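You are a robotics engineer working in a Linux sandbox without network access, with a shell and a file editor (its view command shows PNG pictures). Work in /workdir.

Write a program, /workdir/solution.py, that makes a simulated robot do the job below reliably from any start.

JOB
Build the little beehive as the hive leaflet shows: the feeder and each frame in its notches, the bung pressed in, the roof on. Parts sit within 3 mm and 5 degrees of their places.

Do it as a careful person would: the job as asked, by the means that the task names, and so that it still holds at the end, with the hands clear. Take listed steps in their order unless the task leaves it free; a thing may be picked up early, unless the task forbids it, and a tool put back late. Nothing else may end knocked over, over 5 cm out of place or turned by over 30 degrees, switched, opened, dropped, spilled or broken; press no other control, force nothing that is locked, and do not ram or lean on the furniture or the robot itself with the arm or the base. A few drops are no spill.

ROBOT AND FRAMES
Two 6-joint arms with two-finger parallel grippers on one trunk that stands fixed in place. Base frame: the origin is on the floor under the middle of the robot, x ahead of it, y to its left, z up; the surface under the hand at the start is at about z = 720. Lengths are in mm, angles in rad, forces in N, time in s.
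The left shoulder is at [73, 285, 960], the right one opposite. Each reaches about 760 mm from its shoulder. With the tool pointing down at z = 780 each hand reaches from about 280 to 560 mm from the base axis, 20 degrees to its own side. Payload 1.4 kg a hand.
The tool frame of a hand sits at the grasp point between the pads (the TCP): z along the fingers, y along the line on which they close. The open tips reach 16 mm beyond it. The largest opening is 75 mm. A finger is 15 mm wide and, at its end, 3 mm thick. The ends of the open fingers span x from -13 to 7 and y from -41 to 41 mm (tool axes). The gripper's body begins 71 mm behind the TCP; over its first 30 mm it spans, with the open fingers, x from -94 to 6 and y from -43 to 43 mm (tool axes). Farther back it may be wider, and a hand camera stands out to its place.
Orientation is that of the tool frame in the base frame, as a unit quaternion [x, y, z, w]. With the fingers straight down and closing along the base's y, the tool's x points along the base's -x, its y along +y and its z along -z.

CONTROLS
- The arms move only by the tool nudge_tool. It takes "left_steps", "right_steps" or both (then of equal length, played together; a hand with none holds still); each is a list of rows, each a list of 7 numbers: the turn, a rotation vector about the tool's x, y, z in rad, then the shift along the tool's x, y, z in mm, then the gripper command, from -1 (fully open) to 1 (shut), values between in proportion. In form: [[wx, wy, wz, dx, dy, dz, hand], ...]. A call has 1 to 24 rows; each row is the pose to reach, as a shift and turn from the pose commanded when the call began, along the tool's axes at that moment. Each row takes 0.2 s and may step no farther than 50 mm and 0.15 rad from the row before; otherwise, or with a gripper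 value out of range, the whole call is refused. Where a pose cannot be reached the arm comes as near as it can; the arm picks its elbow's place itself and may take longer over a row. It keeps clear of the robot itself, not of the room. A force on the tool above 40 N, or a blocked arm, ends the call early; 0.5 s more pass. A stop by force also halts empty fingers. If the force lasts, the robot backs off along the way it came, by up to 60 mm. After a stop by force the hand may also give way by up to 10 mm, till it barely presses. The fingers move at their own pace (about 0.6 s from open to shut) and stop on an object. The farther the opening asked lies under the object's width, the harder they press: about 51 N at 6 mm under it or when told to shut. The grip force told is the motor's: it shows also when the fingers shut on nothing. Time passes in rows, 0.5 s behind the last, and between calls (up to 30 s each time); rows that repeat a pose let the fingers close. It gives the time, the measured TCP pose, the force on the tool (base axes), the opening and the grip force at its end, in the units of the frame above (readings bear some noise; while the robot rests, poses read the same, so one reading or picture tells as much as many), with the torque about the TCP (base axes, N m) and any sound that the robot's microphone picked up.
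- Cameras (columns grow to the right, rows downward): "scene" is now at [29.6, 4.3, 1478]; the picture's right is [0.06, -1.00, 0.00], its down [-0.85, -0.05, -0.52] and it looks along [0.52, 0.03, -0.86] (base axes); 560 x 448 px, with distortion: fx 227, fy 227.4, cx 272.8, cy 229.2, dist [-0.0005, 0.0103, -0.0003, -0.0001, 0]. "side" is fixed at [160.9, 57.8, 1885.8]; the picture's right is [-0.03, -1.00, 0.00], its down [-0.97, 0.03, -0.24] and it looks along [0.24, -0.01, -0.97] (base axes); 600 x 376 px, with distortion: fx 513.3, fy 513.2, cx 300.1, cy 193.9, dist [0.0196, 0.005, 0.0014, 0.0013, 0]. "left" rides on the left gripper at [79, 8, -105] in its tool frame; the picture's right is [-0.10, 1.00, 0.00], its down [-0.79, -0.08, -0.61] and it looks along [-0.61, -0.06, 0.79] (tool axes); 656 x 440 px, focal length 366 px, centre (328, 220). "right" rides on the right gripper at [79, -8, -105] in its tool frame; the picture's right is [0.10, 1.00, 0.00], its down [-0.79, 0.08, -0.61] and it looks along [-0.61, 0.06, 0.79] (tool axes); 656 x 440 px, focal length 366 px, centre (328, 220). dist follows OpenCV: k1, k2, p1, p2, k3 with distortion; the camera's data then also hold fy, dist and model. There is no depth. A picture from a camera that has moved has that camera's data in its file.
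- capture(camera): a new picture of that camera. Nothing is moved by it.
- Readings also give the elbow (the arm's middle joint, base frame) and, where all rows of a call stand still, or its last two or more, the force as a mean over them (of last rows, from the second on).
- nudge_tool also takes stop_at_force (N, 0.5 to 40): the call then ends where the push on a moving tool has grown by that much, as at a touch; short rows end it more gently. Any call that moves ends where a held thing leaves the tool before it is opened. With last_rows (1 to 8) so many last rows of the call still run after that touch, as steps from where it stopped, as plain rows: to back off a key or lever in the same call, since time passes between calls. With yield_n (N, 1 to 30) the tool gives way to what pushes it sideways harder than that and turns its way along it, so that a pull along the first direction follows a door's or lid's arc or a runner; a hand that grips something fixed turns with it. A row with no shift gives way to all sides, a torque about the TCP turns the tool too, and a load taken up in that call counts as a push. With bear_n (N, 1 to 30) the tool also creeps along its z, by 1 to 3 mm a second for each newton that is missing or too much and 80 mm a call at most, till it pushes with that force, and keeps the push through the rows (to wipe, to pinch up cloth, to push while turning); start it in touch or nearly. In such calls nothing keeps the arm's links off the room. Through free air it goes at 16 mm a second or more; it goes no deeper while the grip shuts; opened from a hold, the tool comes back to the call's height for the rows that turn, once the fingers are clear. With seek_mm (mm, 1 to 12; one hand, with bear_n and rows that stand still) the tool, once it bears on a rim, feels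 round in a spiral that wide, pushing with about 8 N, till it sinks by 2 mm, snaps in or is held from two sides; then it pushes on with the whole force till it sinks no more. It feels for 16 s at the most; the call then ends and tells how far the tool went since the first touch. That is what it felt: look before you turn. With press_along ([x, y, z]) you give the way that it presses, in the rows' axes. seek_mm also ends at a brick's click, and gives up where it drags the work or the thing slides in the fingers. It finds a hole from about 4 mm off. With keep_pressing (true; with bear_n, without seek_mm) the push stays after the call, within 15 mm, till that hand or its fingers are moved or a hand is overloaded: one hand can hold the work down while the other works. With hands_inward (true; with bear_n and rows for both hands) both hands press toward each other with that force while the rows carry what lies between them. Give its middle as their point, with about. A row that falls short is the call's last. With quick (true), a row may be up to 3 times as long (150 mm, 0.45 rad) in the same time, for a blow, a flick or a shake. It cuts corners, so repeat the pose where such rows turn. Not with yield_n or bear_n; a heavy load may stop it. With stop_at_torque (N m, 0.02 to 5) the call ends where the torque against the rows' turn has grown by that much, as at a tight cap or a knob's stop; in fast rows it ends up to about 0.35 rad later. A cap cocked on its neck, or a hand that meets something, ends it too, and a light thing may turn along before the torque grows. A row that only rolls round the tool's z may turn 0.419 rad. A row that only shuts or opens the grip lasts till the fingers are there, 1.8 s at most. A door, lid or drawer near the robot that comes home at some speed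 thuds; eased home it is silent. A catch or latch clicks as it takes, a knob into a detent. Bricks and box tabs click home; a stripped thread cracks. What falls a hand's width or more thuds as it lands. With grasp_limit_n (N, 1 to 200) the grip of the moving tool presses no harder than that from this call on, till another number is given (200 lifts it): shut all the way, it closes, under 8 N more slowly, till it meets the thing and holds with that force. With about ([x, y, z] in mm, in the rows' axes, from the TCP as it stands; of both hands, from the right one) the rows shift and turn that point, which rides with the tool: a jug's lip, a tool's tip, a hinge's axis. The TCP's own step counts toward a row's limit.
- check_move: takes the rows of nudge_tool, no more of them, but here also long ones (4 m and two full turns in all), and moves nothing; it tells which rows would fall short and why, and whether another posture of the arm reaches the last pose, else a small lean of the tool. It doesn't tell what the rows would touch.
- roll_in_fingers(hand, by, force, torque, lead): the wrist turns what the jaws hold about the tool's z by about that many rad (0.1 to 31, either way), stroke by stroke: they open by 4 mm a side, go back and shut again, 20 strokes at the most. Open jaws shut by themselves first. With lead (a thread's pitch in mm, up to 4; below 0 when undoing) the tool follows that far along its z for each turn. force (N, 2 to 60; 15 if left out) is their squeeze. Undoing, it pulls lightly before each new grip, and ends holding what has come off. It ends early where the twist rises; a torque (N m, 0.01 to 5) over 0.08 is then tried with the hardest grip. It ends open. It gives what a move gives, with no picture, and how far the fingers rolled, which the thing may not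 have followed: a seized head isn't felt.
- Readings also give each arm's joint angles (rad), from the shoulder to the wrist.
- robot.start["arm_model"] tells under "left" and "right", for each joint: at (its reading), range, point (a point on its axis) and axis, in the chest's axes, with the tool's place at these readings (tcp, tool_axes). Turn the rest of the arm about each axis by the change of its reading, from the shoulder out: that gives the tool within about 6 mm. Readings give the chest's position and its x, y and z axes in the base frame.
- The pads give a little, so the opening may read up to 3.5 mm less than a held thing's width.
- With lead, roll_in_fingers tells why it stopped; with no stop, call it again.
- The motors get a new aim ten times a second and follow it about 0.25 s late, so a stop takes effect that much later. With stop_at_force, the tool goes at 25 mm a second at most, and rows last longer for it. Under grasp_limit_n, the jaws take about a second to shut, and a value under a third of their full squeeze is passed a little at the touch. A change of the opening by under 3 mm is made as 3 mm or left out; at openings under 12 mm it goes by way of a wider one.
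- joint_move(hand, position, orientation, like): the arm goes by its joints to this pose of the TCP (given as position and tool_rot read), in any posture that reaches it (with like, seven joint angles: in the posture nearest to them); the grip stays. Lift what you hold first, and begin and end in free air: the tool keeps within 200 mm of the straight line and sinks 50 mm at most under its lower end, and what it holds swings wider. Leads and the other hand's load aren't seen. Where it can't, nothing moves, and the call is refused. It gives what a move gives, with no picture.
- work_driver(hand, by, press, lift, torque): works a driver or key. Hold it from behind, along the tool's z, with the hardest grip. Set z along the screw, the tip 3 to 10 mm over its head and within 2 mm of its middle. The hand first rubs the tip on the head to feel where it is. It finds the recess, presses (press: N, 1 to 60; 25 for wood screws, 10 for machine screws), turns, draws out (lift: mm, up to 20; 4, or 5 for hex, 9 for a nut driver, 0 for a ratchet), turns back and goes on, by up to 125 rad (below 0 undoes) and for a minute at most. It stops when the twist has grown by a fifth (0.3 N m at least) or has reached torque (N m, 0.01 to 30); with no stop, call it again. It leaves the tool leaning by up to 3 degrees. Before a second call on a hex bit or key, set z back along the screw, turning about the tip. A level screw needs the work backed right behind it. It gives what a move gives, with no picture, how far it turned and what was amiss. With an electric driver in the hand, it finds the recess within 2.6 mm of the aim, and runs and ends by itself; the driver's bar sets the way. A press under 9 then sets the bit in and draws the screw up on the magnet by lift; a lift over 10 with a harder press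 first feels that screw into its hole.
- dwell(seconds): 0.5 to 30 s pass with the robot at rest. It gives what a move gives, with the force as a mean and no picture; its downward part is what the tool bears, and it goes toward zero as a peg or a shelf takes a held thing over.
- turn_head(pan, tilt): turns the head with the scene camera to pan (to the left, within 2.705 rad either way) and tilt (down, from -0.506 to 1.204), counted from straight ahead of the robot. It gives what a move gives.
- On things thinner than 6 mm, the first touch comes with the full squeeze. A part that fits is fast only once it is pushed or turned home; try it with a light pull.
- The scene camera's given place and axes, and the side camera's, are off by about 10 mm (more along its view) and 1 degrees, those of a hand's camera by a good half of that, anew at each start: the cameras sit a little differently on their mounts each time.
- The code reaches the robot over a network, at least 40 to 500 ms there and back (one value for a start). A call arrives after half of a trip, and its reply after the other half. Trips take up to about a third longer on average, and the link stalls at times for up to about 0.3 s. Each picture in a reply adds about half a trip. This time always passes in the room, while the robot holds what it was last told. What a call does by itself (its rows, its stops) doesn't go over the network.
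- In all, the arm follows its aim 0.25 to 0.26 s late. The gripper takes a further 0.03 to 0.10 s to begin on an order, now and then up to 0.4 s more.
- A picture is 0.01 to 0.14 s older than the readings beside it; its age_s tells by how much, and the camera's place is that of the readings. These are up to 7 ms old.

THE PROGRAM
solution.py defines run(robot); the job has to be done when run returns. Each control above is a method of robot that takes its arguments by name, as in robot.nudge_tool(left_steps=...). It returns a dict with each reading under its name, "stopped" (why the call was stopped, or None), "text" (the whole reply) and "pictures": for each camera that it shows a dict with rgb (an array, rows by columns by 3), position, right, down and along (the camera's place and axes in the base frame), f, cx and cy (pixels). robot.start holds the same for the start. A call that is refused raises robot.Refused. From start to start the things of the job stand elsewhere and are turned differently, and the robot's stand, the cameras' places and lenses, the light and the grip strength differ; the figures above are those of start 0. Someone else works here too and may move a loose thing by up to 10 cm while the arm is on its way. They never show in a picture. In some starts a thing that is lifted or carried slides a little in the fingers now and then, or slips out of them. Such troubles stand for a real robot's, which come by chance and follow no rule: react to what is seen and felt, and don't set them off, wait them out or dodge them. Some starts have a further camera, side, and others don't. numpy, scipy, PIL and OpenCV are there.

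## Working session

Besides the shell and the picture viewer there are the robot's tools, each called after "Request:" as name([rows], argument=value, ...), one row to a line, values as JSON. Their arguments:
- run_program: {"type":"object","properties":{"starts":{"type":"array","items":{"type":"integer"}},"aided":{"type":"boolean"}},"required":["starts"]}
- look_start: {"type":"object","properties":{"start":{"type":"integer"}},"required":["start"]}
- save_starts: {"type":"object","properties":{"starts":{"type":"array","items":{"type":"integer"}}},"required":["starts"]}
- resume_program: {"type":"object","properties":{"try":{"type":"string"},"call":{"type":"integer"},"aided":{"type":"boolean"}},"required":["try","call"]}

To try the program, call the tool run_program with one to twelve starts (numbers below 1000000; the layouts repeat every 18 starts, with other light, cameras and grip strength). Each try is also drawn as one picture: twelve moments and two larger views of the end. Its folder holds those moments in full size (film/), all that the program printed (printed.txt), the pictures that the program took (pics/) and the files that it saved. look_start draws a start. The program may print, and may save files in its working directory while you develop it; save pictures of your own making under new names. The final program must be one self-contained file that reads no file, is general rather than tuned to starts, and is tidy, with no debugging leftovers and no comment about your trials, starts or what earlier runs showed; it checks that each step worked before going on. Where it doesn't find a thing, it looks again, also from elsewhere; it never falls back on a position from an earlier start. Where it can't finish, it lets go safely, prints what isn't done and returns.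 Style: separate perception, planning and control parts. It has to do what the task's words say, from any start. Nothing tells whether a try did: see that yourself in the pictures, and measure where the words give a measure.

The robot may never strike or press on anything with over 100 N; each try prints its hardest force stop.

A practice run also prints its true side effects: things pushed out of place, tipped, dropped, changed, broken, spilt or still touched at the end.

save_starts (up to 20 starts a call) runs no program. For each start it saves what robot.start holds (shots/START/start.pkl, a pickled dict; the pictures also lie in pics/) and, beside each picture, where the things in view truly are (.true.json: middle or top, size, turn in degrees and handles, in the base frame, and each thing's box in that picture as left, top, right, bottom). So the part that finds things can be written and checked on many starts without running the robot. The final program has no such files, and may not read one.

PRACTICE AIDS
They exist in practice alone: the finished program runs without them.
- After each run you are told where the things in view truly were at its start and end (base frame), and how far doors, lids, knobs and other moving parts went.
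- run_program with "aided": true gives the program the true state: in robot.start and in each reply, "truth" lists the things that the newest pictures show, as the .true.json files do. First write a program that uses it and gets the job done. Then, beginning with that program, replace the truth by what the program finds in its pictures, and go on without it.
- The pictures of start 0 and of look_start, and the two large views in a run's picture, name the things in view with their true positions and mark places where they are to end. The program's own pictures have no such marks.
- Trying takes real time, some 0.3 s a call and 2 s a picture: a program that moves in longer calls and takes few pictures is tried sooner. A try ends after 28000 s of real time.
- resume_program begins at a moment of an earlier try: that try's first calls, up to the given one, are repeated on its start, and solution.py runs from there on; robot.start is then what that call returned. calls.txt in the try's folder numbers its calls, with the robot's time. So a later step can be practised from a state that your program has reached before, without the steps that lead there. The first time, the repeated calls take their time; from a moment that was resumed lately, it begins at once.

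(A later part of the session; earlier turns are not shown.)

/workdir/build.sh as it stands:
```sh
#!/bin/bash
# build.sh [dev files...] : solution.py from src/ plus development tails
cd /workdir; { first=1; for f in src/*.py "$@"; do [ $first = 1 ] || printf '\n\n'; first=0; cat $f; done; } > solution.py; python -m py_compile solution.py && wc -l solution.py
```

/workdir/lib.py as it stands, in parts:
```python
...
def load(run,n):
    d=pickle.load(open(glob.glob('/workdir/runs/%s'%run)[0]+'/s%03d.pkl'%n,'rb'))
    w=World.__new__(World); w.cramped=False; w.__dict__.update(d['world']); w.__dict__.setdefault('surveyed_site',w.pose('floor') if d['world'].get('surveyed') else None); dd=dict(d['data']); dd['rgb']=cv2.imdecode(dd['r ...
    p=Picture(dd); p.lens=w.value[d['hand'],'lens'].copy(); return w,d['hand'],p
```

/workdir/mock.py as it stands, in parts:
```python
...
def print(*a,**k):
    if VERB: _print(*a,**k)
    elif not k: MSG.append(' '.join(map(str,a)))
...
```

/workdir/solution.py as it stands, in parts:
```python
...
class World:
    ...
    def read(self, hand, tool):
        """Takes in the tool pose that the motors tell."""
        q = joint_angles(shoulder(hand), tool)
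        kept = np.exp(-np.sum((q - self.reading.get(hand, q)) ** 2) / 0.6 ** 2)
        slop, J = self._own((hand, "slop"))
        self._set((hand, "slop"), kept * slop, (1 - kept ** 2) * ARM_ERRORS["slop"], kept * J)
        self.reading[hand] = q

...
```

```bash
cd /workdir; for d in runs/03[578]_start*; do echo "$d $(grep 'misfit roof' $d/log.txt | tail -5 | sed 's/ *misfit roof //; s/sd \[[^]]*\]//' | sed -n '1p;5p' | tr '\n' '|')  crown $(awk '/^PLAN roof/{exit} /misfit crown/{l=$0} END{print l}' $d/log.txt | sed 's/ *misfit crown //; s/sd \[[^]]*\]//')"; done; cat runs/038_start169/printed.txt; tail -3 runs/038_start169/calls.txt | cut -c1-300; ls runs/038_start169/film; grep -n "def misfit" -A8 src/h_moves.py | head -0; awk '/^PLAN roof/{f=1} f' runs/038_start169/log.txt | cut -c1-150 | grep -v "None 0.00"
```

```text
runs/035_start126 [ 1.9 -0.2  0.4]  [-1.9  0.6 93.6]|[ 1.8 -0.3  0.3]  [-1.7  0.6 93.5]|  crown [1.2 0.1 0.1]  [ -0.4  -1.2 105. ]
runs/035_start128 [ 1.3 -1.2  0.1]  [-0.4 -1.2 92.8]|[2.6 0.3 0.2]  [ 0.2 -2.5 94.2]|  crown [1.1 0.  0.3]  [ -0.8  -0.8 105. ]
runs/035_start130 [1.4 0.5 0.4]  [-0.6  1.5 94.4]|[1.5 1.1 0.5]  [-1.4  1.5 93.8]|  crown [1.1 0.3 0.5]  [ -1.    0.5 105.1]
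runs/035_start132 [ 0.3 -1.3  0.3]  [ 0.1  0.2 93.2]|[ 2.7 -1.7  0.5]  [ 0.9 -2.5 93.1]|  crown [1.3 0.3 0.5]  [ -1.1  -0.6 105.2]
runs/035_start136 [1.  0.1 0.2]  [-1.4  0.1 94. ]|[1.2 0.  0.3]  [-1.5  0.2 93.6]|  crown [0.7 0.1 0.6]  [ -0.1  -0.7 105. ]
runs/035_start143 [0.5 2.8 0. ]  [-0.1  0.  95.5]|[0.6 0.8 1.1]  [-0.6  0.1 95.1]|  crown [1.6 0.3 0.2]  [ -0.7   1.4 105. ]
runs/037_start145 [1.9 3.1 0.1]  [-2.4 -0.3 95.5]|[1.4 0.  0.3]  [-1.3 -0.2 94. ]|  crown [1.2 0.2 0.8]  [ -1.1   0.5 105. ]
runs/037_start147 [ 0.5 -1.2  0.7]  [-0.8 -0.  92.8]|[ 0.5 -1.3  0.7]  [-1.   0.1 92.3]|  crown [0.6 0.1 0.2]  [ -0.5   0.  104.9]
runs/037_start149 [ 1.7 -0.6  0.3]  [-1.8 -0.4 93.7]|[ 1.5 -0.9  0.4]  [-1.6 -0.4 93.4]|  crown [1.2 0.1 0.2]  [ -0.   -1.2 105. ]
runs/037_start152 [ 2.2 -0.6  0.2]  [-2.   0.9 92.7]|[ 2.4 -1.6  0. ]  [-2.   1.2 93. ]|  crown [1.1 0.2 0. ]  [ -1.1  -0.1 105.1]
runs/037_start155 [ 1.8 -0.5  0.7]  [-2.  -0.5 93.5]|[ 1.6 -1.5  0.7]  [-1.5 -0.5 93.3]|  crown [ 0.3 -0.   0.1]  [ -0.2  -0.1 105. ]
runs/037_start160 [ 0.2 -0.9  0. ]  [-0.1 -0.  93.1]|[ 0.2 -1.7  0.1]  [-0.1  0.1 93.1]|  crown [0.8 0.2 0.5]  [  0.6  -0.5 105.1]
runs/038_start169 [ 2.9 -0.2  0.5]  [-3.3  0.9 93.8]|[ 2.6 -0.5  0.4]  [-2.9  1.  93.2]|  crown [0.9 0.1 0.2]  [ -0.9   0.1 105. ]
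runs/038_start171 [1.3 0.6 0.3]  [-1.5 -0.7 93.8]|[1.  0.4 0.4]  [-1.3 -0.5 93.6]|  crown [0.9 0.1 0.1]  [  0.6   0.7 105. ]
runs/038_start174 [1.  0.2 0.2]  [ 0.9 -0.  94.5]|[ 1.2 -0.9  0.2]  [ 1.   0.6 93.6]|  crown [1.8 0.1 0.8]  [  1.6  -0.9 105. ]
runs/038_start175 [ 2.9 -1.1  0.2]  [-3.1  0.6 93.4]|[ 2.4 -1.9  0.2]  [-2.3  0.8 93. ]|  crown [0.8 0.3 0. ]  [  0.2   0.8 105.1]
runs/038_start176 [ 1.  -1.3  0.2]  [-0.9 -0.7 93.1]|[ 0.9 -2.1  0.1]  [-0.5 -0.7 92.6]|  crown [0.6 0.1 0.1]  [  0.6   0.  105. ]
runs/038_start177 [ 1.3 -1.2  0.4]  [-1.   0.9 93.5]|[ 1.3 -2.2  0.3]  [-0.7  1.1 92.6]|  crown [1.3 0.1 0.3]  [  0.2  -1.3 105. ]
The hive is built.
448 819.1 s capture
449 823.5 s nudge_tool
450 827.2 s nudge_tool
00_0s.png
01_36s.png
02_80s.png
03_137s.png
04_197s.png
05_252s.png
06_295s.png
07_365s.png
08_456s.png
09_564s.png
10_700s.png
11_827s.png
PLAN roof ['l w15 t45 a0 @[ 0. -0. 57.]']
  go right [ 187.8 -508.1 1232.2] call 412
  go left [546.3 477.8 826.7] call 413
shot 128 left call 414 t 770 real 3357 cpu 342 mem 500
   see floor True 0.77/0.76 n234 [-2.5  1.  -3.4  0.2  0.1 -0. ]
   see roof True 0.84 n188 [-6.8 -6.  -1.  -0.9 -0.  -0.7]
  line_up [ 1.5 -1.6] call 415
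  line_up [0.5 0.2] call 417
  fingers left 0 15.8 58.7 [-2.2, -0.2, 0.6]
shot 129 left call 420 t 778 real 3387 cpu 344 mem 500
   see roof True 0.79 n117 [ 0.2  0.1  0.9  0.4  0.  -0.3]
PLAN roof ['l w15 t45 a0 @[-0.  0. 56.]']
  go left [468.9   7.4 966.2] call 423
  go right [ 313.2  -96.6 1024.2] call 424
shot 130 left call 425 t 793 real 3466 cpu 348 mem 500
   see roof True 0.85 n118 [ 0.  -0.4  0.1  0.1 -0.1  0. ]
shot 131 right call 426 t 793 real 3472 cpu 348 mem 500
   see box True 0.83 n191 [ 1.  -0.5  0.5 -0.1 -0.1  0. ]
   see roof True 0.78 n324 [-0.9 -4.5  0.2  0.   0.5  0.5]
  line_up [ 1.2 -0.1] call 427
  go right [ 258.6 -108.   958. ] call 429
shot 132 right call 430 t 799 real 3499 cpu 350 mem 500
   see box True 0.84 n201 [ 1.  -1.  -0.2 -0.1 -0.  -0.1]
   see roof True 0.77/0.76/0.74/0.75 n323 [-1.2 -2.   0.3  0.3  0.2  0.2]
  go right [ 310.8  -97.9 1022.3] call 431
shot 133 left call 432 t 803 real 3519 cpu 352 mem 500
   see roof True 0.88 n116 [ 0.4  0.6 -0.3 -0.2 -0.2 -0.1]
shot 134 right call 433 t 803 real 3525 cpu 352 mem 500
   see box True 0.81 n169 [ 1.6 -1.6  0.2 -0.1 -0.  -0.1]
   see roof True 0.81 n330 [-1.1 -1.3  0.4  0.4  0.5 -0.1]
  line_up [ 0.5 -1.1] call 436
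  feel True [0.9 3.4] [-0.8, -0.7, -2.2] call 440
  bear -0.15 [468.3  13.2 905.2] [1.4, -0.3, 0.1] call 441
shot 135 left call 442 t 813 real 3574 cpu 354 mem 500
   see roof True 0.88 n117 [ 0.4  1.4 -0.2 -0.4 -0.2  0. ]
shot 136 right call 443 t 813 real 3584 cpu 354 mem 500
   see box True 0.84 n169 [ 0.1  0.   0.2 -0.  -0.  -0.1]
   see roof True 0.79 n365 [-1.   0.2 -0.   0.4  0.7  0.2]
  misfit roof [ 2.9 -0.2  0.5] sd [0.7 0.4 0.7 0.2 0.3 0.2] [-3.3  0.9 93.8]
  bear 0.0 [467.5  12.9 905.3] [-3.5, 1.2, -1.1] call 444
  fingers left 40 39.7 0.1 [1.3, -0.4, 0.0]
  misfit roof [ 2.9 -0.4  0.5] sd [1.5 1.4 1.4 1.  1.  1. ] [-3.2  0.8 93.5]
shot 137 left call 447 t 818 real 3613 cpu 355 mem 500
   see roof True 0.79 n165 [ 1.4 -0.2 -0.1 -0.5 -0.9 -0.1]
shot 138 right call 448 t 818 real 3617 cpu 356 mem 500
   see box True 0.84 n167 [-0.1 -0.   0.1 -0.   0.  -0. ]
   see roof True 0.69/0.77 n400 [-0.6  0.5 -0.1  0.4  0.9 -0.1]
  misfit roof [ 2.6 -0.5  0.4] sd [0.8 0.5 0.7 0.3 0.3 0.2] [-2.9  1.  93.2]
  misfit roof [ 2.6 -0.5  0.4] sd [0.8 0.5 0.7 0.3 0.3 0.2] [-2.9  1.  93.2]
  misfit roof [ 2.6 -0.5  0.4] sd [0.8 0.5 0.7 0.3 0.3 0.2] [-2.9  1.  93.2]
  go left [ 301.6  302.7 1238.5] call 449
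  go right [ 190.1 -506.2 1234. ] call 450
PRINT The hive is built.
```

```bash
cd /workdir; python - <<'E'
import json,glob
seen={}
for f in sorted(glob.glob('shots/*/pics/*.true.json'))[:30]:
    d=json.load(open(f)); d=d if isinstance(d,list) else d.get('things',d)
    for t in d:
        if isinstance(t,dict) and t.get('name') in('hive roof','hive box','crown board','hive floor'): seen.setdefault(t['name'],[]).append(t)
for k,v in seen.items():
    for t in v[:12:5]: print(t)
E
cat fitdim.py; cat m_rest.py | head -40
```

```text
{'name': 'hive box', 'centre': [395.0, 395.0, 782.0], 'size': [244.0, 142.0, 105.0], 'yaw': -93.0, 'tilt': 0, 'foot_top_z': [730.0, 835.0], 'box': [536, 75, 656, 251]}
{'name': 'hive box', 'centre': [450.0, 330.0, 782.0], 'size': [244.0, 142.0, 105.0], 'yaw': -87.0, 'tilt': 0, 'foot_top_z': [730.0, 835.0]}
{'name': 'hive box', 'centre': [388.0, 327.0, 782.0], 'size': [244.0, 142.0, 105.0], 'yaw': -86.0, 'tilt': 0, 'foot_top_z': [730.0, 835.0], 'box': [128, 206, 213, 263]}
{'name': 'crown board', 'centre': [590.0, -242.0, 743.0], 'size': [244.0, 133.0, 26.0], 'yaw': -92.0, 'tilt': 0, 'foot_top_z': [730.0, 756.0], 'box': [45, 279, 146, 353]}
{'name': 'crown board', 'centre': [620.0, -290.0, 743.0], 'size': [244.0, 133.0, 26.0], 'yaw': -90.0, 'tilt': 0, 'foot_top_z': [730.0, 756.0], 'box': [335, 304, 402, 368]}
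{'name': 'crown board', 'centre': [586.0, -286.0, 743.0], 'size': [244.0, 133.0, 26.0], 'yaw': -92.0, 'tilt': 0, 'foot_top_z': [730.0, 756.0], 'box': [313, 175, 383, 207]}
{'name': 'hive roof', 'centre': [581.0, 384.0, 763.0], 'size': [264.0, 153.0, 66.0], 'yaw': -93.0, 'tilt': 0, 'foot_top_z': [730.0, 796.0], 'box': [509, 219, 656, 320]}
{'name': 'hive roof', 'centre': [718.0, 397.0, 762.0], 'size': [264.0, 153.0, 66.0], 'yaw': 51.0, 'tilt': 4, 'foot_top_z': [720.0, 804.0]}
{'name': 'hive roof', 'centre': [574.0, 339.0, 763.0], 'size': [264.0, 153.0, 66.0], 'yaw': -86.0, 'tilt': 0, 'foot_top_z': [730.0, 796.0], 'box': [165, 181, 217, 214]}
{'name': 'hive floor', 'centre': [495.0, 50.0, 739.0], 'size': [266.0, 194.0, 38.0], 'yaw': -90.0, 'tilt': 0, 'foot_top_z': [720.0, 758.0], 'box': [253, 168, 475, 312]}
{'name': 'hive floor', 'centre': [545.0, 0.0, 739.0], 'size': [266.0, 194.0, 38.0], 'yaw': -90.0, 'tilt': 0, 'foot_top_z': [720.0, 758.0], 'box': [538, 277, 656, 367]}
{'name': 'hive floor', 'centre': [495.0, 0.0, 739.0], 'size': [266.0, 194.0, 38.0], 'yaw': -90.0, 'tilt': 0, 'foot_top_z': [720.0, 758.0], 'box': [242, 188, 310, 237]}
from lib import *
def fitdim(make,p0,steps,shots,name,rounds=3):
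    S=[]
    for run,n in shots:
        w,h,p=load(run,n); T,C=w.in_camera(h,name); sc=View(w,h,p).screens(name); p.maps
        m=fit_body(p,make(p0),T,C+doubt_about(make(p0).middle,1.5,1),sc); S.append([p,m.T,doubt_about(make(p0).middle,1.5,1),sc])
    def ev(q,upd=False):
        b=make(q); ms=[polish_fit(p,b,T,T,C,sc) for p,T,C,sc in S]
        if upd:
            for s,m in zip(S,ms): s[1]=m.T
            print(np.array([m.score for m in ms]))
        return np.mean([m.score for m in ms])
    q=dict(p0); best=ev(q,True)
    for r in range(rounds):
        for k,st in steps.items():
            for d in (1,-1):
                moved_=False
                while True:
                    t={**q,k:q[k]+d*st/(1+r)}; e=ev(t)
                    if e>best+2e-4: q,best,moved_=t,e,True
                    else: break
                if moved_: break
        best=ev(q,True); print(round(best,3),{k:round(v,2) for k,v in q.items()},flush=True)
    return q,S
from m_floor import *
def circle(c,r,z,n=20):
    a=np.arange(n+1)*2*np.pi/n; P=np.c_[c[0]+r*np.cos(a),c[1]+r*np.sin(a),np.full(n+1,z)]
    return [(P[k],P[k+1],UP,UP) for k in range(n)]
def crown(hx=66.5,hy=122,t=8,H=26,bx=64.5,bw=7,e0=107,e1=121,cy=85,r=12.5):
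    return Body([block((-hx,hx),(-hy,hy),(0,t),'p')]+[block((-bx,bx),Y,(t,H)) for Y in ((-bw,bw),(e0,e1),(-e1,-e0))],lines=circle((0,-cy),r,t))
def feeder(bx=59.3,bw=9,bt=10.3,tx=46.5,tw=12,tb=70.3,tt=14,hi=42,ho=46,hw=8,lx=40):
    S=[block((-lx,lx),(-bw,bw),(bt-.2,bt),'g'),block((-bx,bx),(-bw,bw),(0,bt-.01)),block((-tx,tx),(-tw,tw),(-tb,-tt),'g')]+[block(span(hi,ho,s),(-hw,hw),(-tt,0),'g') for s in (1,-1)]
    return Body(S[1:],3,lines=[((s*lx,-bw,bt),(s*lx,bw,bt),UP,UP) for s in (1,-1)])
def roof(hx=76.5,hy=132,H=46,m=42,wx=75.5,wy=131,ax=7,ay=40,ah=66,c=1.5):
    return Body([block((-hx,hx),(-hy,hy),(m,H),'tin'),block((-wx,wx),(-wy,wy),(0,m)),block((-ax,ax),(-ay,ay),(H,ah))])
def bung(R=16,r=12.5,z0=9,H=23,r0=11.5):
    return Body([lathe((R,z0),(R,H)),lathe((r0,0),(r,z0))],2)
def stand(x0=-67,x1=10,a=-151,b=-156,c=-162,d=-167,H=20,bx0=-75,bx1=225,by0=-198,by1=112):
    return Body([block((x0,x1),(b,a),(0,H)),block((x0,x1),(d,c),(0,H)),block((bx0,bx1),(by0,by1),(-10,0),'b')])
def slide(hw=33,H=76,t=4,c=2.5,kw=10,k0=54,k1=74,kd=20):
    return Body([loft(((0,t),(-hw+c,hw-c),0),((0,t),(-hw,hw),c),((0,t),(-hw,hw),H),material='tin'),block((-kd,0),(-kw,kw),(k0,k1))],2)
def run(name,build,T,cov,F,fixed,scr=(),sigs=(3,2,2,1.5,1.5,1,1,.8,.8),need=.5,show=(0,1),pad=20):
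    par=defaults(build); B=build(**par); V=[]
    W.put(name,T,cov)
    for f in F:
        p=load('runs/'+f+'.pkl'); tell(W,p); S=[(b,inverse(W.camera(p.cam)[0])@t,0) for b,t in scr]
        m,e=see(W,p,name,B,need=need,scr=S); settle(W,p); print(p.name,round(m.score,2),end='; ')
        mask=p.mask.astype(np.uint8)
        for b,t,_ in S:
            for s in b.solids:
                P=apply(t,s.corners)
                if (P[:,2]>5).all(): cv2.fillConvexPoly(mask,cv2.convexHull(p.P.project(P).astype(np.int32)),1)
        V.append((p,m.T,mask>0))
    print(); par,Ts=shape_fit(build,par,[k for k in par if k not in fixed],V,sigs=sigs,fixed_pose=name in('bung','stand')); B=build(**par)
    for k in show:
        p=V[k][0]; uv=p.P.project(apply(Ts[k],B.corners)); lo=np.maximum(uv.min(0)-pad,0).astype(int); hi=np.minimum(uv.max(0)+pad,[656,440]).astype(int)
        sc=min(440/(hi[0]-lo[0]),330/(hi[1]-lo[1])); im=draw(p,[(B,Ts[k])],sc,V[k][2],flip=False)
        OUT.append(np.ascontiguousarray(im[int(lo[1]*sc):int(hi[1]*sc),int(lo[0]*sc):int(hi[0]*sc)][::-1,::-1]))
    print(name,to_twist(W.pose(name))*[1,1,1,57.3,57.3,57.3])
if __name__=='__main__':
    W=World(); W.__dict__=pickle.load(open('v/W2.pkl','rb')); OUT=[]
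    RK=[(Body([block((-62,62),(-75,107),(60,87)),block((-62,62),(-107,-75),(65,85))],0),W.pose('rack'))]
    flat=spread((1,1,.3),(.1,.1,.6)); a='005_start0/';b='007_start0/'
    run('crown',crown,pose((590,-242,730))@turn('z',-2),flat,[b+'rack14',a+'rack3',a+'rack4',a+'rack5',a+'feeder2',b+'rack02',b+'rack08',b+'rack16',a+'floor2'],('hy',),RK,show=(1,4))
```

```bash
cd /workdir; export OMP_NUM_THREADS=1 OPENBLAS_NUM_THREADS=1; ./build.sh; python - <<'E'
import ast,re,collections
s=open('solution.py').read(); t=ast.parse(s)
words=collections.Counter(re.findall(r'\w+',s))
for n in ast.walk(t):
    if isinstance(n,(ast.FunctionDef,ast.ClassDef)) and words[n.name]<2: print('unused def',n.name)
    if isinstance(n,ast.Name) and isinstance(n.ctx,ast.Store) and words[n.id]<2: print('unused name',n.id)
    if isinstance(n,ast.Attribute) and isinstance(n.ctx,ast.Store) and words[n.attr]<2: print('unused attr',n.attr)
    if isinstance(n,(ast.Import,ast.ImportFrom)):
        for a in n.names:
            if words[(a.asname or a.name)]<2: print('unused import',a.name)
    if isinstance(n,ast.FunctionDef):
        loads={x.id for x in ast.walk(n) if isinstance(x,ast.Name) and isinstance(x.ctx,ast.Load)}
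        for x in ast.walk(n):
            if isinstance(x,ast.Name) and isinstance(x.ctx,ast.Store) and x.id not in loads and x.id!='_': print('unused local',n.name,x.id)
        for a in n.args.args:
            if a.arg not in loads and a.arg not in('self','cls'): print('unused arg',n.name,a.arg)
E
grep -nE "open\(|pickle|print\(|truth|TODO|\bstart [0-9]|trial|\btry [0-9]|earlier run" solution.py; awk 'length>120' solution.py; sed -n 1,40p solution.py; grep -n "^# [A-Z].*:" solution.py | head -40
```

```text
2885 solution.py
unused def __len__
2847:                print(f"Trouble: {mishap}.")
2884:        print("The hands could not be taken clear.")
2885:    print("Not fitted: " + ", ".join(left) + "." if left else "The hive is built.")
"""Builds the little beehive with two soft arms and their hand cameras.

Perception fits edge models of the parts to pictures; one Kalman filter learns from them both where the parts lie and
how far the arms' readings are off. Planning picks grasps, changes of grip, routes and places to look from. Control
moves the arms, feels each part into its seat and looks whether it sits before the next one is taken."""

import collections
import contextlib
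import functools
import itertools

import cv2
import numpy as np
from scipy.sparse.csgraph import dijkstra
from scipy.spatial import ConvexHull
from scipy.spatial.transform import Rotation

# ======================================================================================
# Geometry: poses are 4 x 4 matrices in mm, bodies are unions of convex solids
# ======================================================================================

UP = np.array([0.0, 0.0, 1.0])


def pose(position=(0, 0, 0), rotation=None):
    T = np.eye(4)
    T[:3, 3] = position
    if rotation is not None:
        T[:3, :3] = rotation
    return T


def turn(axis, degrees):
    return pose(rotation=Rotation.from_euler(axis, degrees, degrees=True).as_matrix())


def shift(x=0.0, y=0.0, z=0.0):
    return pose((x, y, z))


19:# Geometry: poses are 4 x 4 matrices in mm, bodies are unions of convex solids
217:# The robot: kinematics and shape
304:# A finger's sections from tip to root (z, back and front in x, thickness): as it looks, and the room it needs.
309:# Rounded bars of the arm: link (6 is the tool), the two ends, radius.
358:# The parts: shapes, ways to grip them, ways they can lie. Axes: x away from the robot,
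613:# Perception I: fitting a body's edges to one picture
849:# Perception II: one Kalman filter over the arms' errors and the places of all parts
1062:# In the site's axes: the leaflet behind the hive and the shelf to its right.
1091:# Perception III: searching pictures for a part that may lie anywhere
1095:# In the site's axes: where the leaflet may stand, and where the table has ended.
1359:# Perception IV: pictures from the hand cameras, and what they tell of known parts
1479:# Planning I: free space and routes through it
1482:# The robot's plate, mast and shoulders: with room round the plate, and without it for where space is cramped.
1604:# Planning II: which hand takes a part how, and where it changes its grip on the way
1931:# Planning III: where to look from
2014:# Control I: moving the arms and the fingers
2213:# Control II: taking the cameras round to find the parts
2419:# Control III: taking, passing on and fitting parts
```

```bash
cd /workdir; export OMP_NUM_THREADS=1 OPENBLAS_NUM_THREADS=1; timeout 400 python mock.py 3,9 | cut -c1-250
```

```text
== 3 sim 522 cpu 94 calls 409 bad {'frame 2': 3} hits {'box>floor': -4.6, 'feeder>box': -3.6, 'frame 1>box': -3.1, 'frame 3>box': -5.9, 'frame 4>box': -5.2, 'frame 5>box': -3.9} 
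    {'slide': 'r~(w66 t90 m50) l(w18 t25 m54)', 'frame 2': 'r(w18 t0 m81) l(w18 t10 m31)'} 
    ['The hive is built.']
== 9 sim 466 cpu 81 calls 394 bad {'frame 3': 3, 'frame 5': 3} hits {'box>floor': -4.5, 'feeder>box': -3.1, 'frame 1>box': -4.5, 'frame 2>box': -6.1, 'frame 3>box': -6.1, 'frame 4>box': -4.6, 'frame 5>box': -4.4, 'crown>box': -3.5, 'crown>frame 1': -
    {'slide': 'r~(w66 t90 m37) l(w18 t24 m39)'} 
    ['The hive is built.']
```

Request:
run_program(starts=[179,180,182,184,186,190])

```text
start 179: the program ran to its end; ended at 1171 s after 632 calls; force stops 0; side effects: none; picture: runs/039_start179/film.png
truly, at the start (base frame, mm): hive box middle [525.0, 353.0, 782.0], turned -92.0 degrees; entrance slide middle [427.0, -527.0, 725.0], turned 130.0 degrees; comb frame middle [527.0, -188.0, 776.0], turned -91.0 degrees; comb frame middle [527.0, -222.0, 776.0], turned -91.0 degrees; comb frame middle [526.0, -256.0, 776.0], turned -91.0 degrees; comb frame middle [526.0, -290.0, 776.0], turned -91.0 degrees; comb frame middle [526.0, -324.0, 776.0], turned -91.0 degrees; syrup feeder middle [389.0, -170.0, 760.0], turned -178.0 degrees; crown board middle [684.0, -315.0, 743.0], turned -91.0 degrees; hive roof middle [687.0, 326.0, 763.0], turned -91.0 degrees; cork bung middle [400.0, -279.0, 731.0], turned 177.0 degrees; bottled plums jar middle [413.0, -720.0, 1003.0], turned -176.0 degrees; bottled plums jar middle [536.0, -720.0, 1003.0], turned 168.0 degrees; bottled gherkins jar middle [179.0, -729.0, 683.0], turned -166.0 degrees; bottled pears jar middle [293.0, -725.0, 683.0], turned -155.0 degrees; hive floor middle [595.0, 0.0, 739.0], turned -90.0 degrees
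truly, at the end (base frame, mm): hive box middle [612.0, 1.0, 802.0], turned -90.0 degrees; entrance slide middle [537.0, 1.0, 788.0], turned -90.0 degrees; comb frame middle [616.0, 86.0, 812.0], turned -89.0 degrees; comb frame middle [617.0, 52.0, 812.0], turned -90.0 degrees; comb frame middle [617.0, 19.0, 812.0], turned -90.0 degrees; comb frame middle [617.0, -15.0, 812.0], turned -90.0 degrees; comb frame middle [616.0, -50.0, 812.0], turned -90.0 degrees; syrup feeder middle [617.0, -84.0, 812.0], turned 90.0 degrees; crown board middle [618.0, 2.0, 868.0], turned -90.0 degrees; hive roof middle [617.0, 0.0, 878.0], turned -90.0 degrees; cork bung middle [618.0, -80.0, 868.0], turned -176.0 degrees
Trouble: the right arm was stopped in row 6 (right hand): the held thing left the tool; the commanded pose is now the measured one.
The hive is built.

start 180: the program ran to its end; ended at 871 s after 443 calls; force stops 0; side effects: none; picture: runs/039_start180/film.png
truly, at the start (base frame, mm): hive box middle [395.0, 395.0, 782.0], turned -93.0 degrees; entrance slide middle [560.0, -445.0, 731.0], turned -170.0 degrees; comb frame middle [431.0, -137.0, 776.0], turned -92.0 degrees; comb frame middle [430.0, -171.0, 776.0], turned -92.0 degrees; comb frame middle [429.0, -205.0, 776.0], turned -92.0 degrees; comb frame middle [428.0, -239.0, 776.0], turned -92.0 degrees; comb frame middle [427.0, -273.0, 776.0], turned -92.0 degrees; syrup feeder middle [429.0, -413.0, 770.0], turned -54.0 degrees; crown board middle [590.0, -242.0, 743.0], turned -92.0 degrees; hive roof middle [581.0, 384.0, 763.0], turned -93.0 degrees; cork bung middle [319.0, -428.0, 731.0], turned 175.0 degrees; frame board middle [509.0, -270.0, 767.0],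 turned -92.0 degrees; hive floor middle [495.0, 50.0, 739.0], turned -90.0 degrees
truly, at the end (base frame, mm): hive box middle [512.0, 49.0, 802.0], turned -90.0 degrees; entrance slide middle [436.0, 50.0, 788.0], turned -90.0 degrees; comb frame middle [516.0, 135.0, 812.0], turned -90.0 degrees; comb frame middle [517.0, 101.0, 812.0], turned -90.0 degrees; comb frame middle [517.0, 67.0, 812.0], turned -90.0 degrees; comb frame middle [517.0, 33.0, 812.0], turned -90.0 degrees; comb frame middle [516.0, -2.0, 812.0], turned -90.0 degrees; syrup feeder middle [516.0, -36.0, 812.0], turned -90.0 degrees; crown board middle [516.0, 48.0, 868.0], turned -90.0 degrees; hive roof middle [514.0, 50.0, 878.0], turned 90.0 degrees; cork bung middle [516.0, -34.0, 868.0], turned -70.0 degrees; bottled plums jar middle [313.0, -670.0, 1003.0], turned -176.0 degrees
The hive is built.

start 182: the program ran to its end; ended at 1279 s after 587 calls; force stops 0; side effects: none; picture: runs/039_start182/film.png
truly, at the start (base frame, mm): hive box middle [424.0, 361.0, 782.0], turned -85.0 degrees; entrance slide middle [378.0, -392.0, 741.0], turned -89.0 degrees; comb frame middle [458.0, -140.0, 776.0], turned -90.0 degrees; comb frame middle [458.0, -174.0, 776.0], turned -90.0 degrees; comb frame middle [458.0, -208.0, 776.0], turned -90.0 degrees; comb frame middle [458.0, -242.0, 776.0], turned -90.0 degrees; comb frame middle [458.0, -276.0, 776.0], turned -90.0 degrees; syrup feeder middle [458.0, -455.0, 760.0], turned -100.0 degrees; crown board middle [631.0, -308.0, 743.0], turned 101.0 degrees; hive roof middle [610.0, 379.0, 763.0], turned -85.0 degrees; cork bung middle [364.0, -180.0, 731.0], turned -71.0 degrees; bottled ratatouille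 jar middle [122.0, -671.0, 1003.0], turned -166.0 degrees; bottled plums jar middle [363.0, -670.0, 1003.0], turned -176.0 degrees; bottled plums jar middle [486.0, -670.0, 1003.0], turned 168.0 degrees; bottled pears jar middle [243.0, -675.0, 683.0], turned -155.0 degrees; bottled pears jar middle [364.0, -675.0, 683.0], turned 162.0 degrees
truly, at the end (base frame, mm): hive box middle [562.0, 50.0, 802.0], turned -90.0 degrees; entrance slide middle [486.0, 50.0, 788.0], turned -90.0 degrees; comb frame middle [567.0, 136.0, 812.0], turned -90.0 degrees; comb frame middle [567.0, 101.0, 812.0], turned 90.0 degrees; comb frame middle [566.0, 67.0, 812.0], turned -89.0 degrees; comb frame middle [567.0, 34.0, 812.0], turned -90.0 degrees; comb frame middle [567.0, -1.0, 812.0], turned -90.0 degrees; syrup feeder middle [567.0, -35.0, 812.0], turned -90.0 degrees; crown board middle [567.0, 50.0, 868.0], turned -90.0 degrees; hive roof middle [567.0, 51.0, 878.0], turned -91.0 degrees; cork bung middle [567.0, -32.0, 868.0], turned -101.0 degrees; bottled plums jar middle [363.0, -670.0, 1003.0], turned -176.0 degrees; bottled ratatouille jar middle [122.0, -671.0, 1003.0], turned -166.0 degrees; bottled plums jar middle [486.0, -670.0, 1003.0], turned 168.0 degrees
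The hive is built.

start 184: the program ran to its end; ended at 1133 s after 609 calls; force stops 0; side effects: none; picture: runs/039_start184/film.png
truly, at the start (base frame, mm): hive box middle [431.0, 377.0, 782.0], turned -94.0 degrees; entrance slide middle [344.0, -69.0, 725.0], turned -132.0 degrees; comb frame middle [440.0, -131.0, 776.0], turned -89.0 degrees; comb frame middle [441.0, -165.0, 776.0], turned -89.0 degrees; comb frame middle [441.0, -199.0, 776.0], turned -89.0 degrees; comb frame middle [442.0, -233.0, 776.0], turned -89.0 degrees; comb frame middle [442.0, -267.0, 776.0], turned -89.0 degrees; syrup feeder middle [442.0, -301.0, 776.0], turned -89.0 degrees; crown board middle [604.0, -230.0, 743.0], turned -89.0 degrees; hive roof middle [673.0, 427.0, 761.0], turned 90.0 degrees; cork bung middle [597.0, -409.0, 741.0], turned 64.0 degrees; frame board middle [524.0, -260.0, 767.0], turned -89.0 degrees; hive floor middle [545.0, 50.0, 739.0], turned -90.0 degrees; bottled plums jar middle [363.0, -670.0, 1003.0], turned -176.0 degrees
truly, at the end (base frame, mm): hive box middle [562.0, 54.0, 802.0], turned -89.0 degrees; entrance slide middle [487.0, 54.0, 788.0], turned -89.0 degrees; comb frame middle [567.0, 139.0, 812.0], turned -89.0 degrees; comb frame middle [567.0, 105.0, 812.0], turned 91.0 degrees; comb frame middle [567.0, 71.0, 812.0], turned -89.0 degrees; comb frame middle [567.0, 37.0, 812.0], turned -89.0 degrees; comb frame middle [568.0, 4.0, 812.0], turned -89.0 degrees; syrup feeder middle [568.0, -31.0, 812.0], turned -89.0 degrees; crown board middle [568.0, 55.0, 868.0], turned -89.0 degrees; hive roof middle [568.0, 54.0, 878.0], turned -89.0 degrees; cork bung middle [569.0, -27.0, 868.0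], turned 131.0 degrees; bottled plums jar middle [363.0, -670.0, 1003.0], turned -176.0 degrees
Trouble: the right arm was stopped in row 5 (right hand): the held thing left the tool; the commanded pose is now the measured one.
The hive is built.

start 186: the program ran to its end; ended at 1276 s after 562 calls; force stops 0; side effects: none; picture: runs/039_start186/film.png
truly, at the start (base frame, mm): hive box middle [448.0, 398.0, 782.0], turned -95.0 degrees; entrance slide middle [353.0, -365.0, 725.0], turned -79.0 degrees; comb frame middle [464.0, -145.0, 776.0], turned -89.0 degrees; comb frame middle [464.0, -179.0, 776.0], turned -89.0 degrees; comb frame middle [464.0, -213.0, 776.0], turned -89.0 degrees; comb frame middle [465.0, -247.0, 776.0], turned -89.0 degrees; comb frame middle [465.0, -281.0, 776.0], turned -89.0 degrees; syrup feeder middle [639.0, -183.0, 770.0], turned -124.0 degrees; crown board middle [656.0, -378.0, 743.0], turned -72.0 degrees; hive roof middle [634.0, 383.0, 763.0], turned -95.0 degrees; cork bung middle [488.0, -326.0, 741.0], turned 117.0 degrees; frame board middle [547.0, -275.0, 767.0], turned -89.0 degrees; hive floor middle [545.0, 50.0, 739.0], turned -90.0 degrees; bottled plums jar middle [363.0, -670.0, 1003.0], turned -176.0 degrees; bottled plums jar middle [486.0, -670.0, 1003.0], turned 168.0 degrees
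truly, at the end (base frame, mm): hive box middle [562.0, 51.0, 802.0], turned -90.0 degrees; entrance slide middle [486.0, 51.0, 788.0], turned -90.0 degrees; comb frame middle [567.0, 136.0, 812.0], turned 90.0 degrees; comb frame middle [566.0, 101.0, 812.0], turned 90.0 degrees; comb frame middle [566.0, 67.0, 812.0], turned -89.0 degrees; comb frame middle [567.0, 34.0, 812.0], turned -90.0 degrees; comb frame middle [566.0, -1.0, 812.0], turned -90.0 degrees; syrup feeder middle [566.0, -34.0, 812.0], turned -90.0 degrees; crown board middle [566.0, 52.0, 868.0], turned -90.0 degrees; hive roof middle [566.0, 50.0, 878.0], turned -90.0 degrees; cork bung middle [566.0, -30.0, 868.0], turned 132.0 degrees; bottled plums jar middle [363.0, -670.0, 1003.0], turned -176.0 degrees
The hive is built.

start 190: the program ran to its end; ended at 1122 s after 542 calls; force stops 0; side effects: none; picture: runs/039_start190/film.png
truly, at the start (base frame, mm): hive box middle [388.0, 327.0, 782.0], turned -86.0 degrees; entrance slide middle [433.0, -500.0, 725.0], turned -112.0 degrees; comb frame middle [427.0, -181.0, 776.0], turned -92.0 degrees; comb frame middle [426.0, -215.0, 776.0], turned -92.0 degrees; comb frame middle [425.0, -249.0, 776.0], turned -92.0 degrees; comb frame middle [424.0, -283.0, 776.0], turned -92.0 degrees; comb frame middle [423.0, -317.0, 776.0], turned -92.0 degrees; syrup feeder middle [299.0, -429.0, 760.0], turned 162.0 degrees; crown board middle [586.0, -286.0, 743.0], turned -92.0 degrees; hive roof middle [574.0, 339.0, 763.0], turned -86.0 degrees; cork bung middle [312.0, -166.0, 731.0], turned 59.0 degrees; frame board middle [505.0, -314.0, 767.0], turned -92.0 degrees; hive floor middle [495.0, 0.0, 739.0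], turned -90.0 degrees; bottled plums jar middle [313.0, -720.0, 1003.0], turned -176.0 degrees; hive box board middle [485.0, 333.0, 725.0], turned -86.0 degrees; bottled plums jar middle [436.0, -720.0, 1003.0], turned 168.0 degrees
truly, at the end (base frame, mm): hive box middle [512.0, 0.0, 802.0], turned -90.0 degrees; entrance slide middle [436.0, 1.0, 788.0], turned -90.0 degrees; comb frame middle [517.0, 86.0, 812.0], turned -90.0 degrees; comb frame middle [515.0, 51.0, 812.0], turned -90.0 degrees; comb frame middle [517.0, 18.0, 812.0], turned -90.0 degrees; comb frame middle [516.0, -17.0, 812.0], turned -90.0 degrees; comb frame middle [517.0, -51.0, 812.0], turned -90.0 degrees; syrup feeder middle [516.0, -84.0, 812.0], turned -90.0 degrees; crown board middle [518.0, 0.0, 868.0], turned -90.0 degrees; hive roof middle [516.0, 2.0, 878.0], turned -90.0 degrees; cork bung middle [518.0, -82.0, 868.0], turned 35.0 degrees; bottled plums jar middle [313.0, -720.0, 1003.0], turned -176.0 degrees; bottled ratatouille jar middle [72.0, -721.0, 1003.0], turned -166.0 degrees; bottled plums jar middle [436.0, -720.0, 1003.0], turned 168.0 degrees
The hive is built.
```

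```bash
cd /workdir; cmp solution.py runs/039_start179/solution.py && echo "same file as tested"; cp solution.py sol_039_plain.py; cat > endcheck.py <<'E'
import numpy as np
def check(start,box,slide,bars,crown,roof,bung):
    a=np.radians(box[3]+90); R=np.array([[np.cos(a),-np.sin(a)],[np.sin(a),np.cos(a)]])
    c=np.array(box[:2])+R@[4.5,0]; rel=lambda p: R.T@(np.array(p[:2])-c)
    e=dict(slide=np.linalg.norm(rel(slide)-[-80,0]),bars=max(np.linalg.norm(rel(p)-[0,85-34*k]) for k,p in enumerate(bars)),
           crown=np.linalg.norm(rel(crown)),roof=np.linalg.norm(rel(roof)),bung=np.linalg.norm(rel(bung)-[0,-82]))
    print(start,{k:round(float(v),1) for k,v in e.items()})
if __name__=='__main__':
    check(179,(612,1,802,-90),(537,1),[(616,86),(617,52),(617,19),(617,-15),(616,-50),(617,-84)],(618,2),(617,0),(618,-80))
    check(180,(512,49,802,-90),(436,50),[(516,135),(517,101),(517,67),(517,33),(516,-2),(516,-36)],(516,48),(514,50),(516,-34))
    check(182,(562,50,802,-90),(486,50),[(567,136),(567,101),(566,67),(567,34),(567,-1),(567,-35)],(567,50),(567,51),(567,-32))
    check(184,(562,54,802,-89),(487,54),[(567,139),(567,105),(567,71),(567,37),(568,4),(568,-31)],(568,55),(568,54),(569,-27))
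    check(186,(562,51,802,-90),(486,51),[(567,136),(566,101),(566,67),(567,34),(566,-1),(566,-34)],(566,52),(566,50),(566,-30))
    check(190,(512,0,802,-90),(436,1),[(517,86),(515,51),(517,18),(516,-17),(517,-51),(516,-84)],(518,0),(516,2),(518,-82))
E
python endcheck.py; for s in 179 184; do echo "== $s"; grep -viE "^[0-9]+ [0-9.]+ s (nudge_tool|capture)$" runs/039_start$s/calls.txt | head; done
```

```text
same file as tested
179 {'slide': 0.5, 'bars': 1.1, 'crown': 1.8, 'roof': 1.1, 'bung': 1.8}
180 {'slide': 1.1, 'bars': 1.1, 'crown': 1.1, 'roof': 2.7, 'bung': 1.1}
182 {'slide': 0.5, 'bars': 1.1, 'crown': 0.5, 'roof': 1.1, 'bung': 0.5}
184 {'slide': 1.4, 'bars': 2.0, 'crown': 1.8, 'roof': 1.5, 'bung': 1.4}
186 {'slide': 0.5, 'bars': 1.1, 'crown': 1.1, 'roof': 1.1, 'bung': 1.1}
190 {'slide': 1.1, 'bars': 1.5, 'crown': 1.5, 'roof': 2.1, 'bung': 1.5}
== 179
548 1005.6 s dwell
== 184
496 918.3 s dwell
519 957.5 s dwell
```

View /workdir/runs/039_start184/film.png

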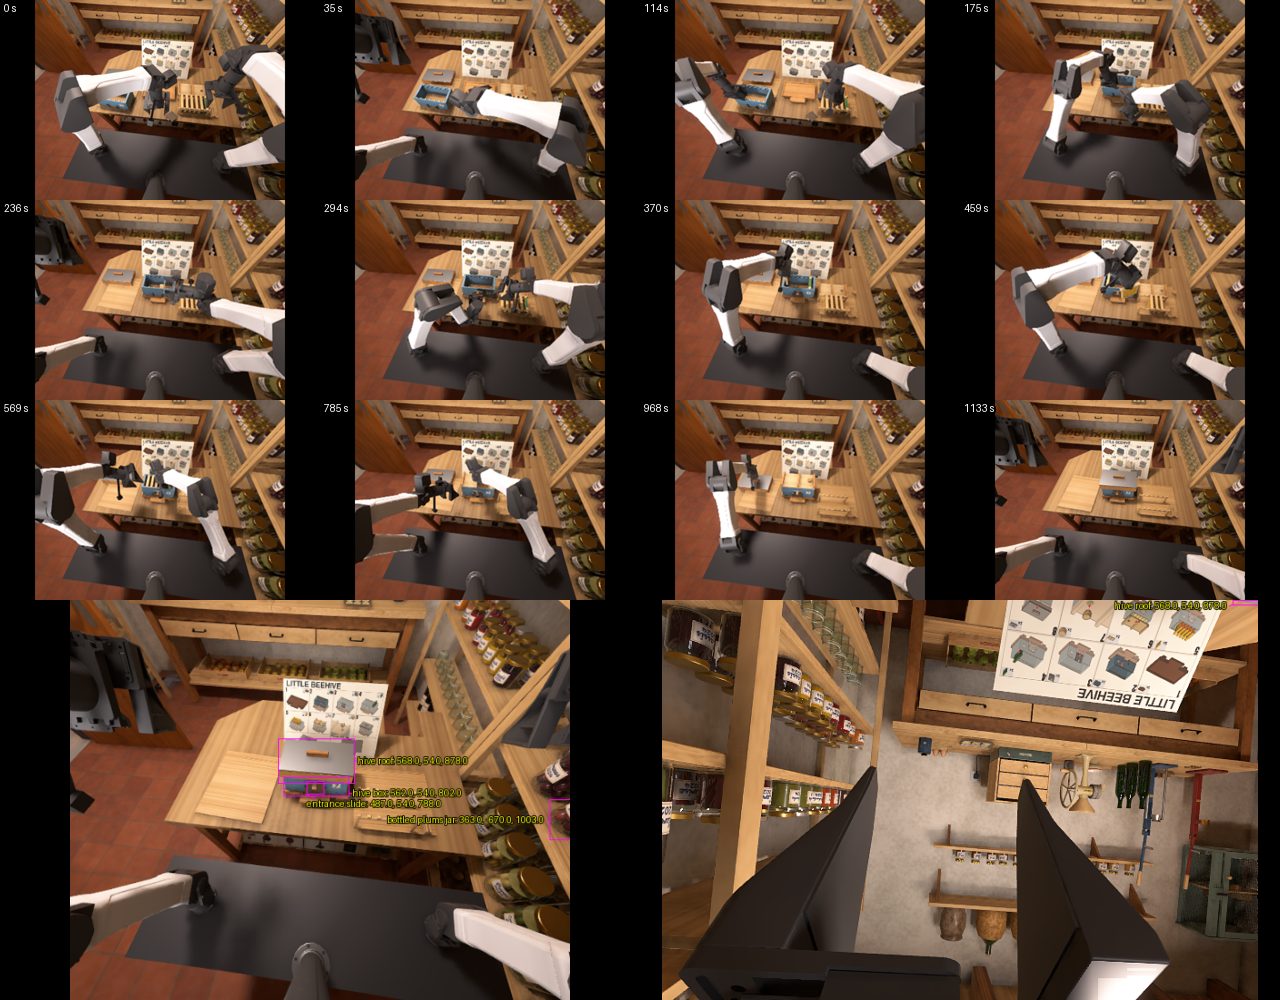

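View /workdir/runs/039_start179/film.png

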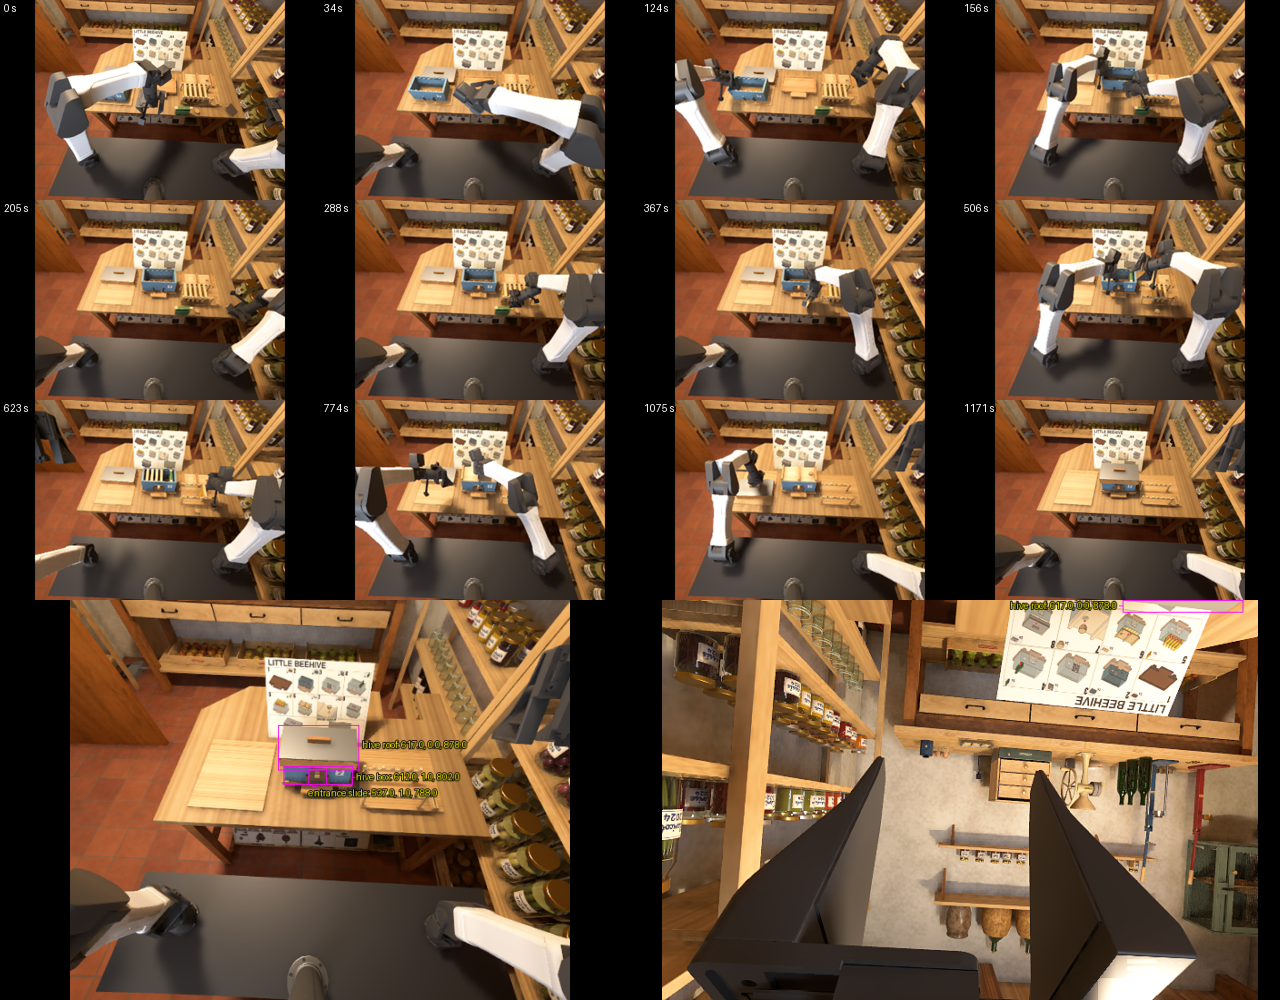

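```bash
cd /workdir && cmp solution.py sol_039_plain.py && echo same && cat endcheck.py && ls
```

```text
same
import numpy as np
def check(start,box,slide,bars,crown,roof,bung):
    a=np.radians(box[3]+90); R=np.array([[np.cos(a),-np.sin(a)],[np.sin(a),np.cos(a)]])
    c=np.array(box[:2])+R@[4.5,0]; rel=lambda p: R.T@(np.array(p[:2])-c)
    e=dict(slide=np.linalg.norm(rel(slide)-[-80,0]),bars=max(np.linalg.norm(rel(p)-[0,85-34*k]) for k,p in enumerate(bars)),
           crown=np.linalg.norm(rel(crown)),roof=np.linalg.norm(rel(roof)),bung=np.linalg.norm(rel(bung)-[0,-82]))
    print(start,{k:round(float(v),1) for k,v in e.items()})
if __name__=='__main__':
    check(179,(612,1,802,-90),(537,1),[(616,86),(617,52),(617,19),(617,-15),(616,-50),(617,-84)],(618,2),(617,0),(618,-80))
    check(180,(512,49,802,-90),(436,50),[(516,135),(517,101),(517,67),(517,33),(516,-2),(516,-36)],(516,48),(514,50),(516,-34))
    check(182,(562,50,802,-90),(486,50),[(567,136),(567,101),(566,67),(567,34),(567,-1),(567,-35)],(567,50),(567,51),(567,-32))
    check(184,(562,54,802,-89),(487,54),[(567,139),(567,105),(567,71),(567,37),(568,4),(568,-31)],(568,55),(568,54),(569,-27))
    check(186,(562,51,802,-90),(486,51),[(567,136),(566,101),(566,67),(567,34),(566,-1),(566,-34)],(566,52),(566,50),(566,-30))
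    check(190,(512,0,802,-90),(436,1),[(517,86),(515,51),(517,18),(516,-17),(517,-51),(516,-84)],(518,0),(516,2),(518,-82))
__pycache__
build.sh
cal.py
cmp.py
crop.py
crown.py
dev.py
dev2.py
dev_cant.py
dev_cap.py
dev_fing.py
dev_id.py
dev_k.py
dev_peek.py
dev_press.py
dev_probe.py
dev_rec.py
dev_seed.py
dev_survey.py
e1.py
ed.py
endcheck.py
feel.py
fing.py
fitdim.py
kin0.py
lib.py
lib0.py
lib1.py
m1.py
m2.py
m3.py
m4.py
m5.py
m_box.py
m_floor.py
m_rack.py
m_rest.py
mc.py
mock.py
mont.py
pics
q1.py
q10.py
q2.py
q3.py
q4.py
q5.py
q6.py
q7.py
q8.py
q9.py
reach.py
replay.py
runs
scoreview.py
shots
shots_of.py
show.py
sol_035_dev.py
sol_039_plain.py
solution.py
src
src_024
src_026
src_029
src_031
src_034
src_035
src_037
src_038
start0
stats.py
sub.py
t1.py
t10.py
t11.py
t12.py
t13.py
t2.py
t3.py
t4.py
t5.py
t6.py
t7.py
t8.py
t9.py
t_.py
tools_m.py
tr.py
truth.py
v
why.py
why2.py
why3.py
zoom.py
```

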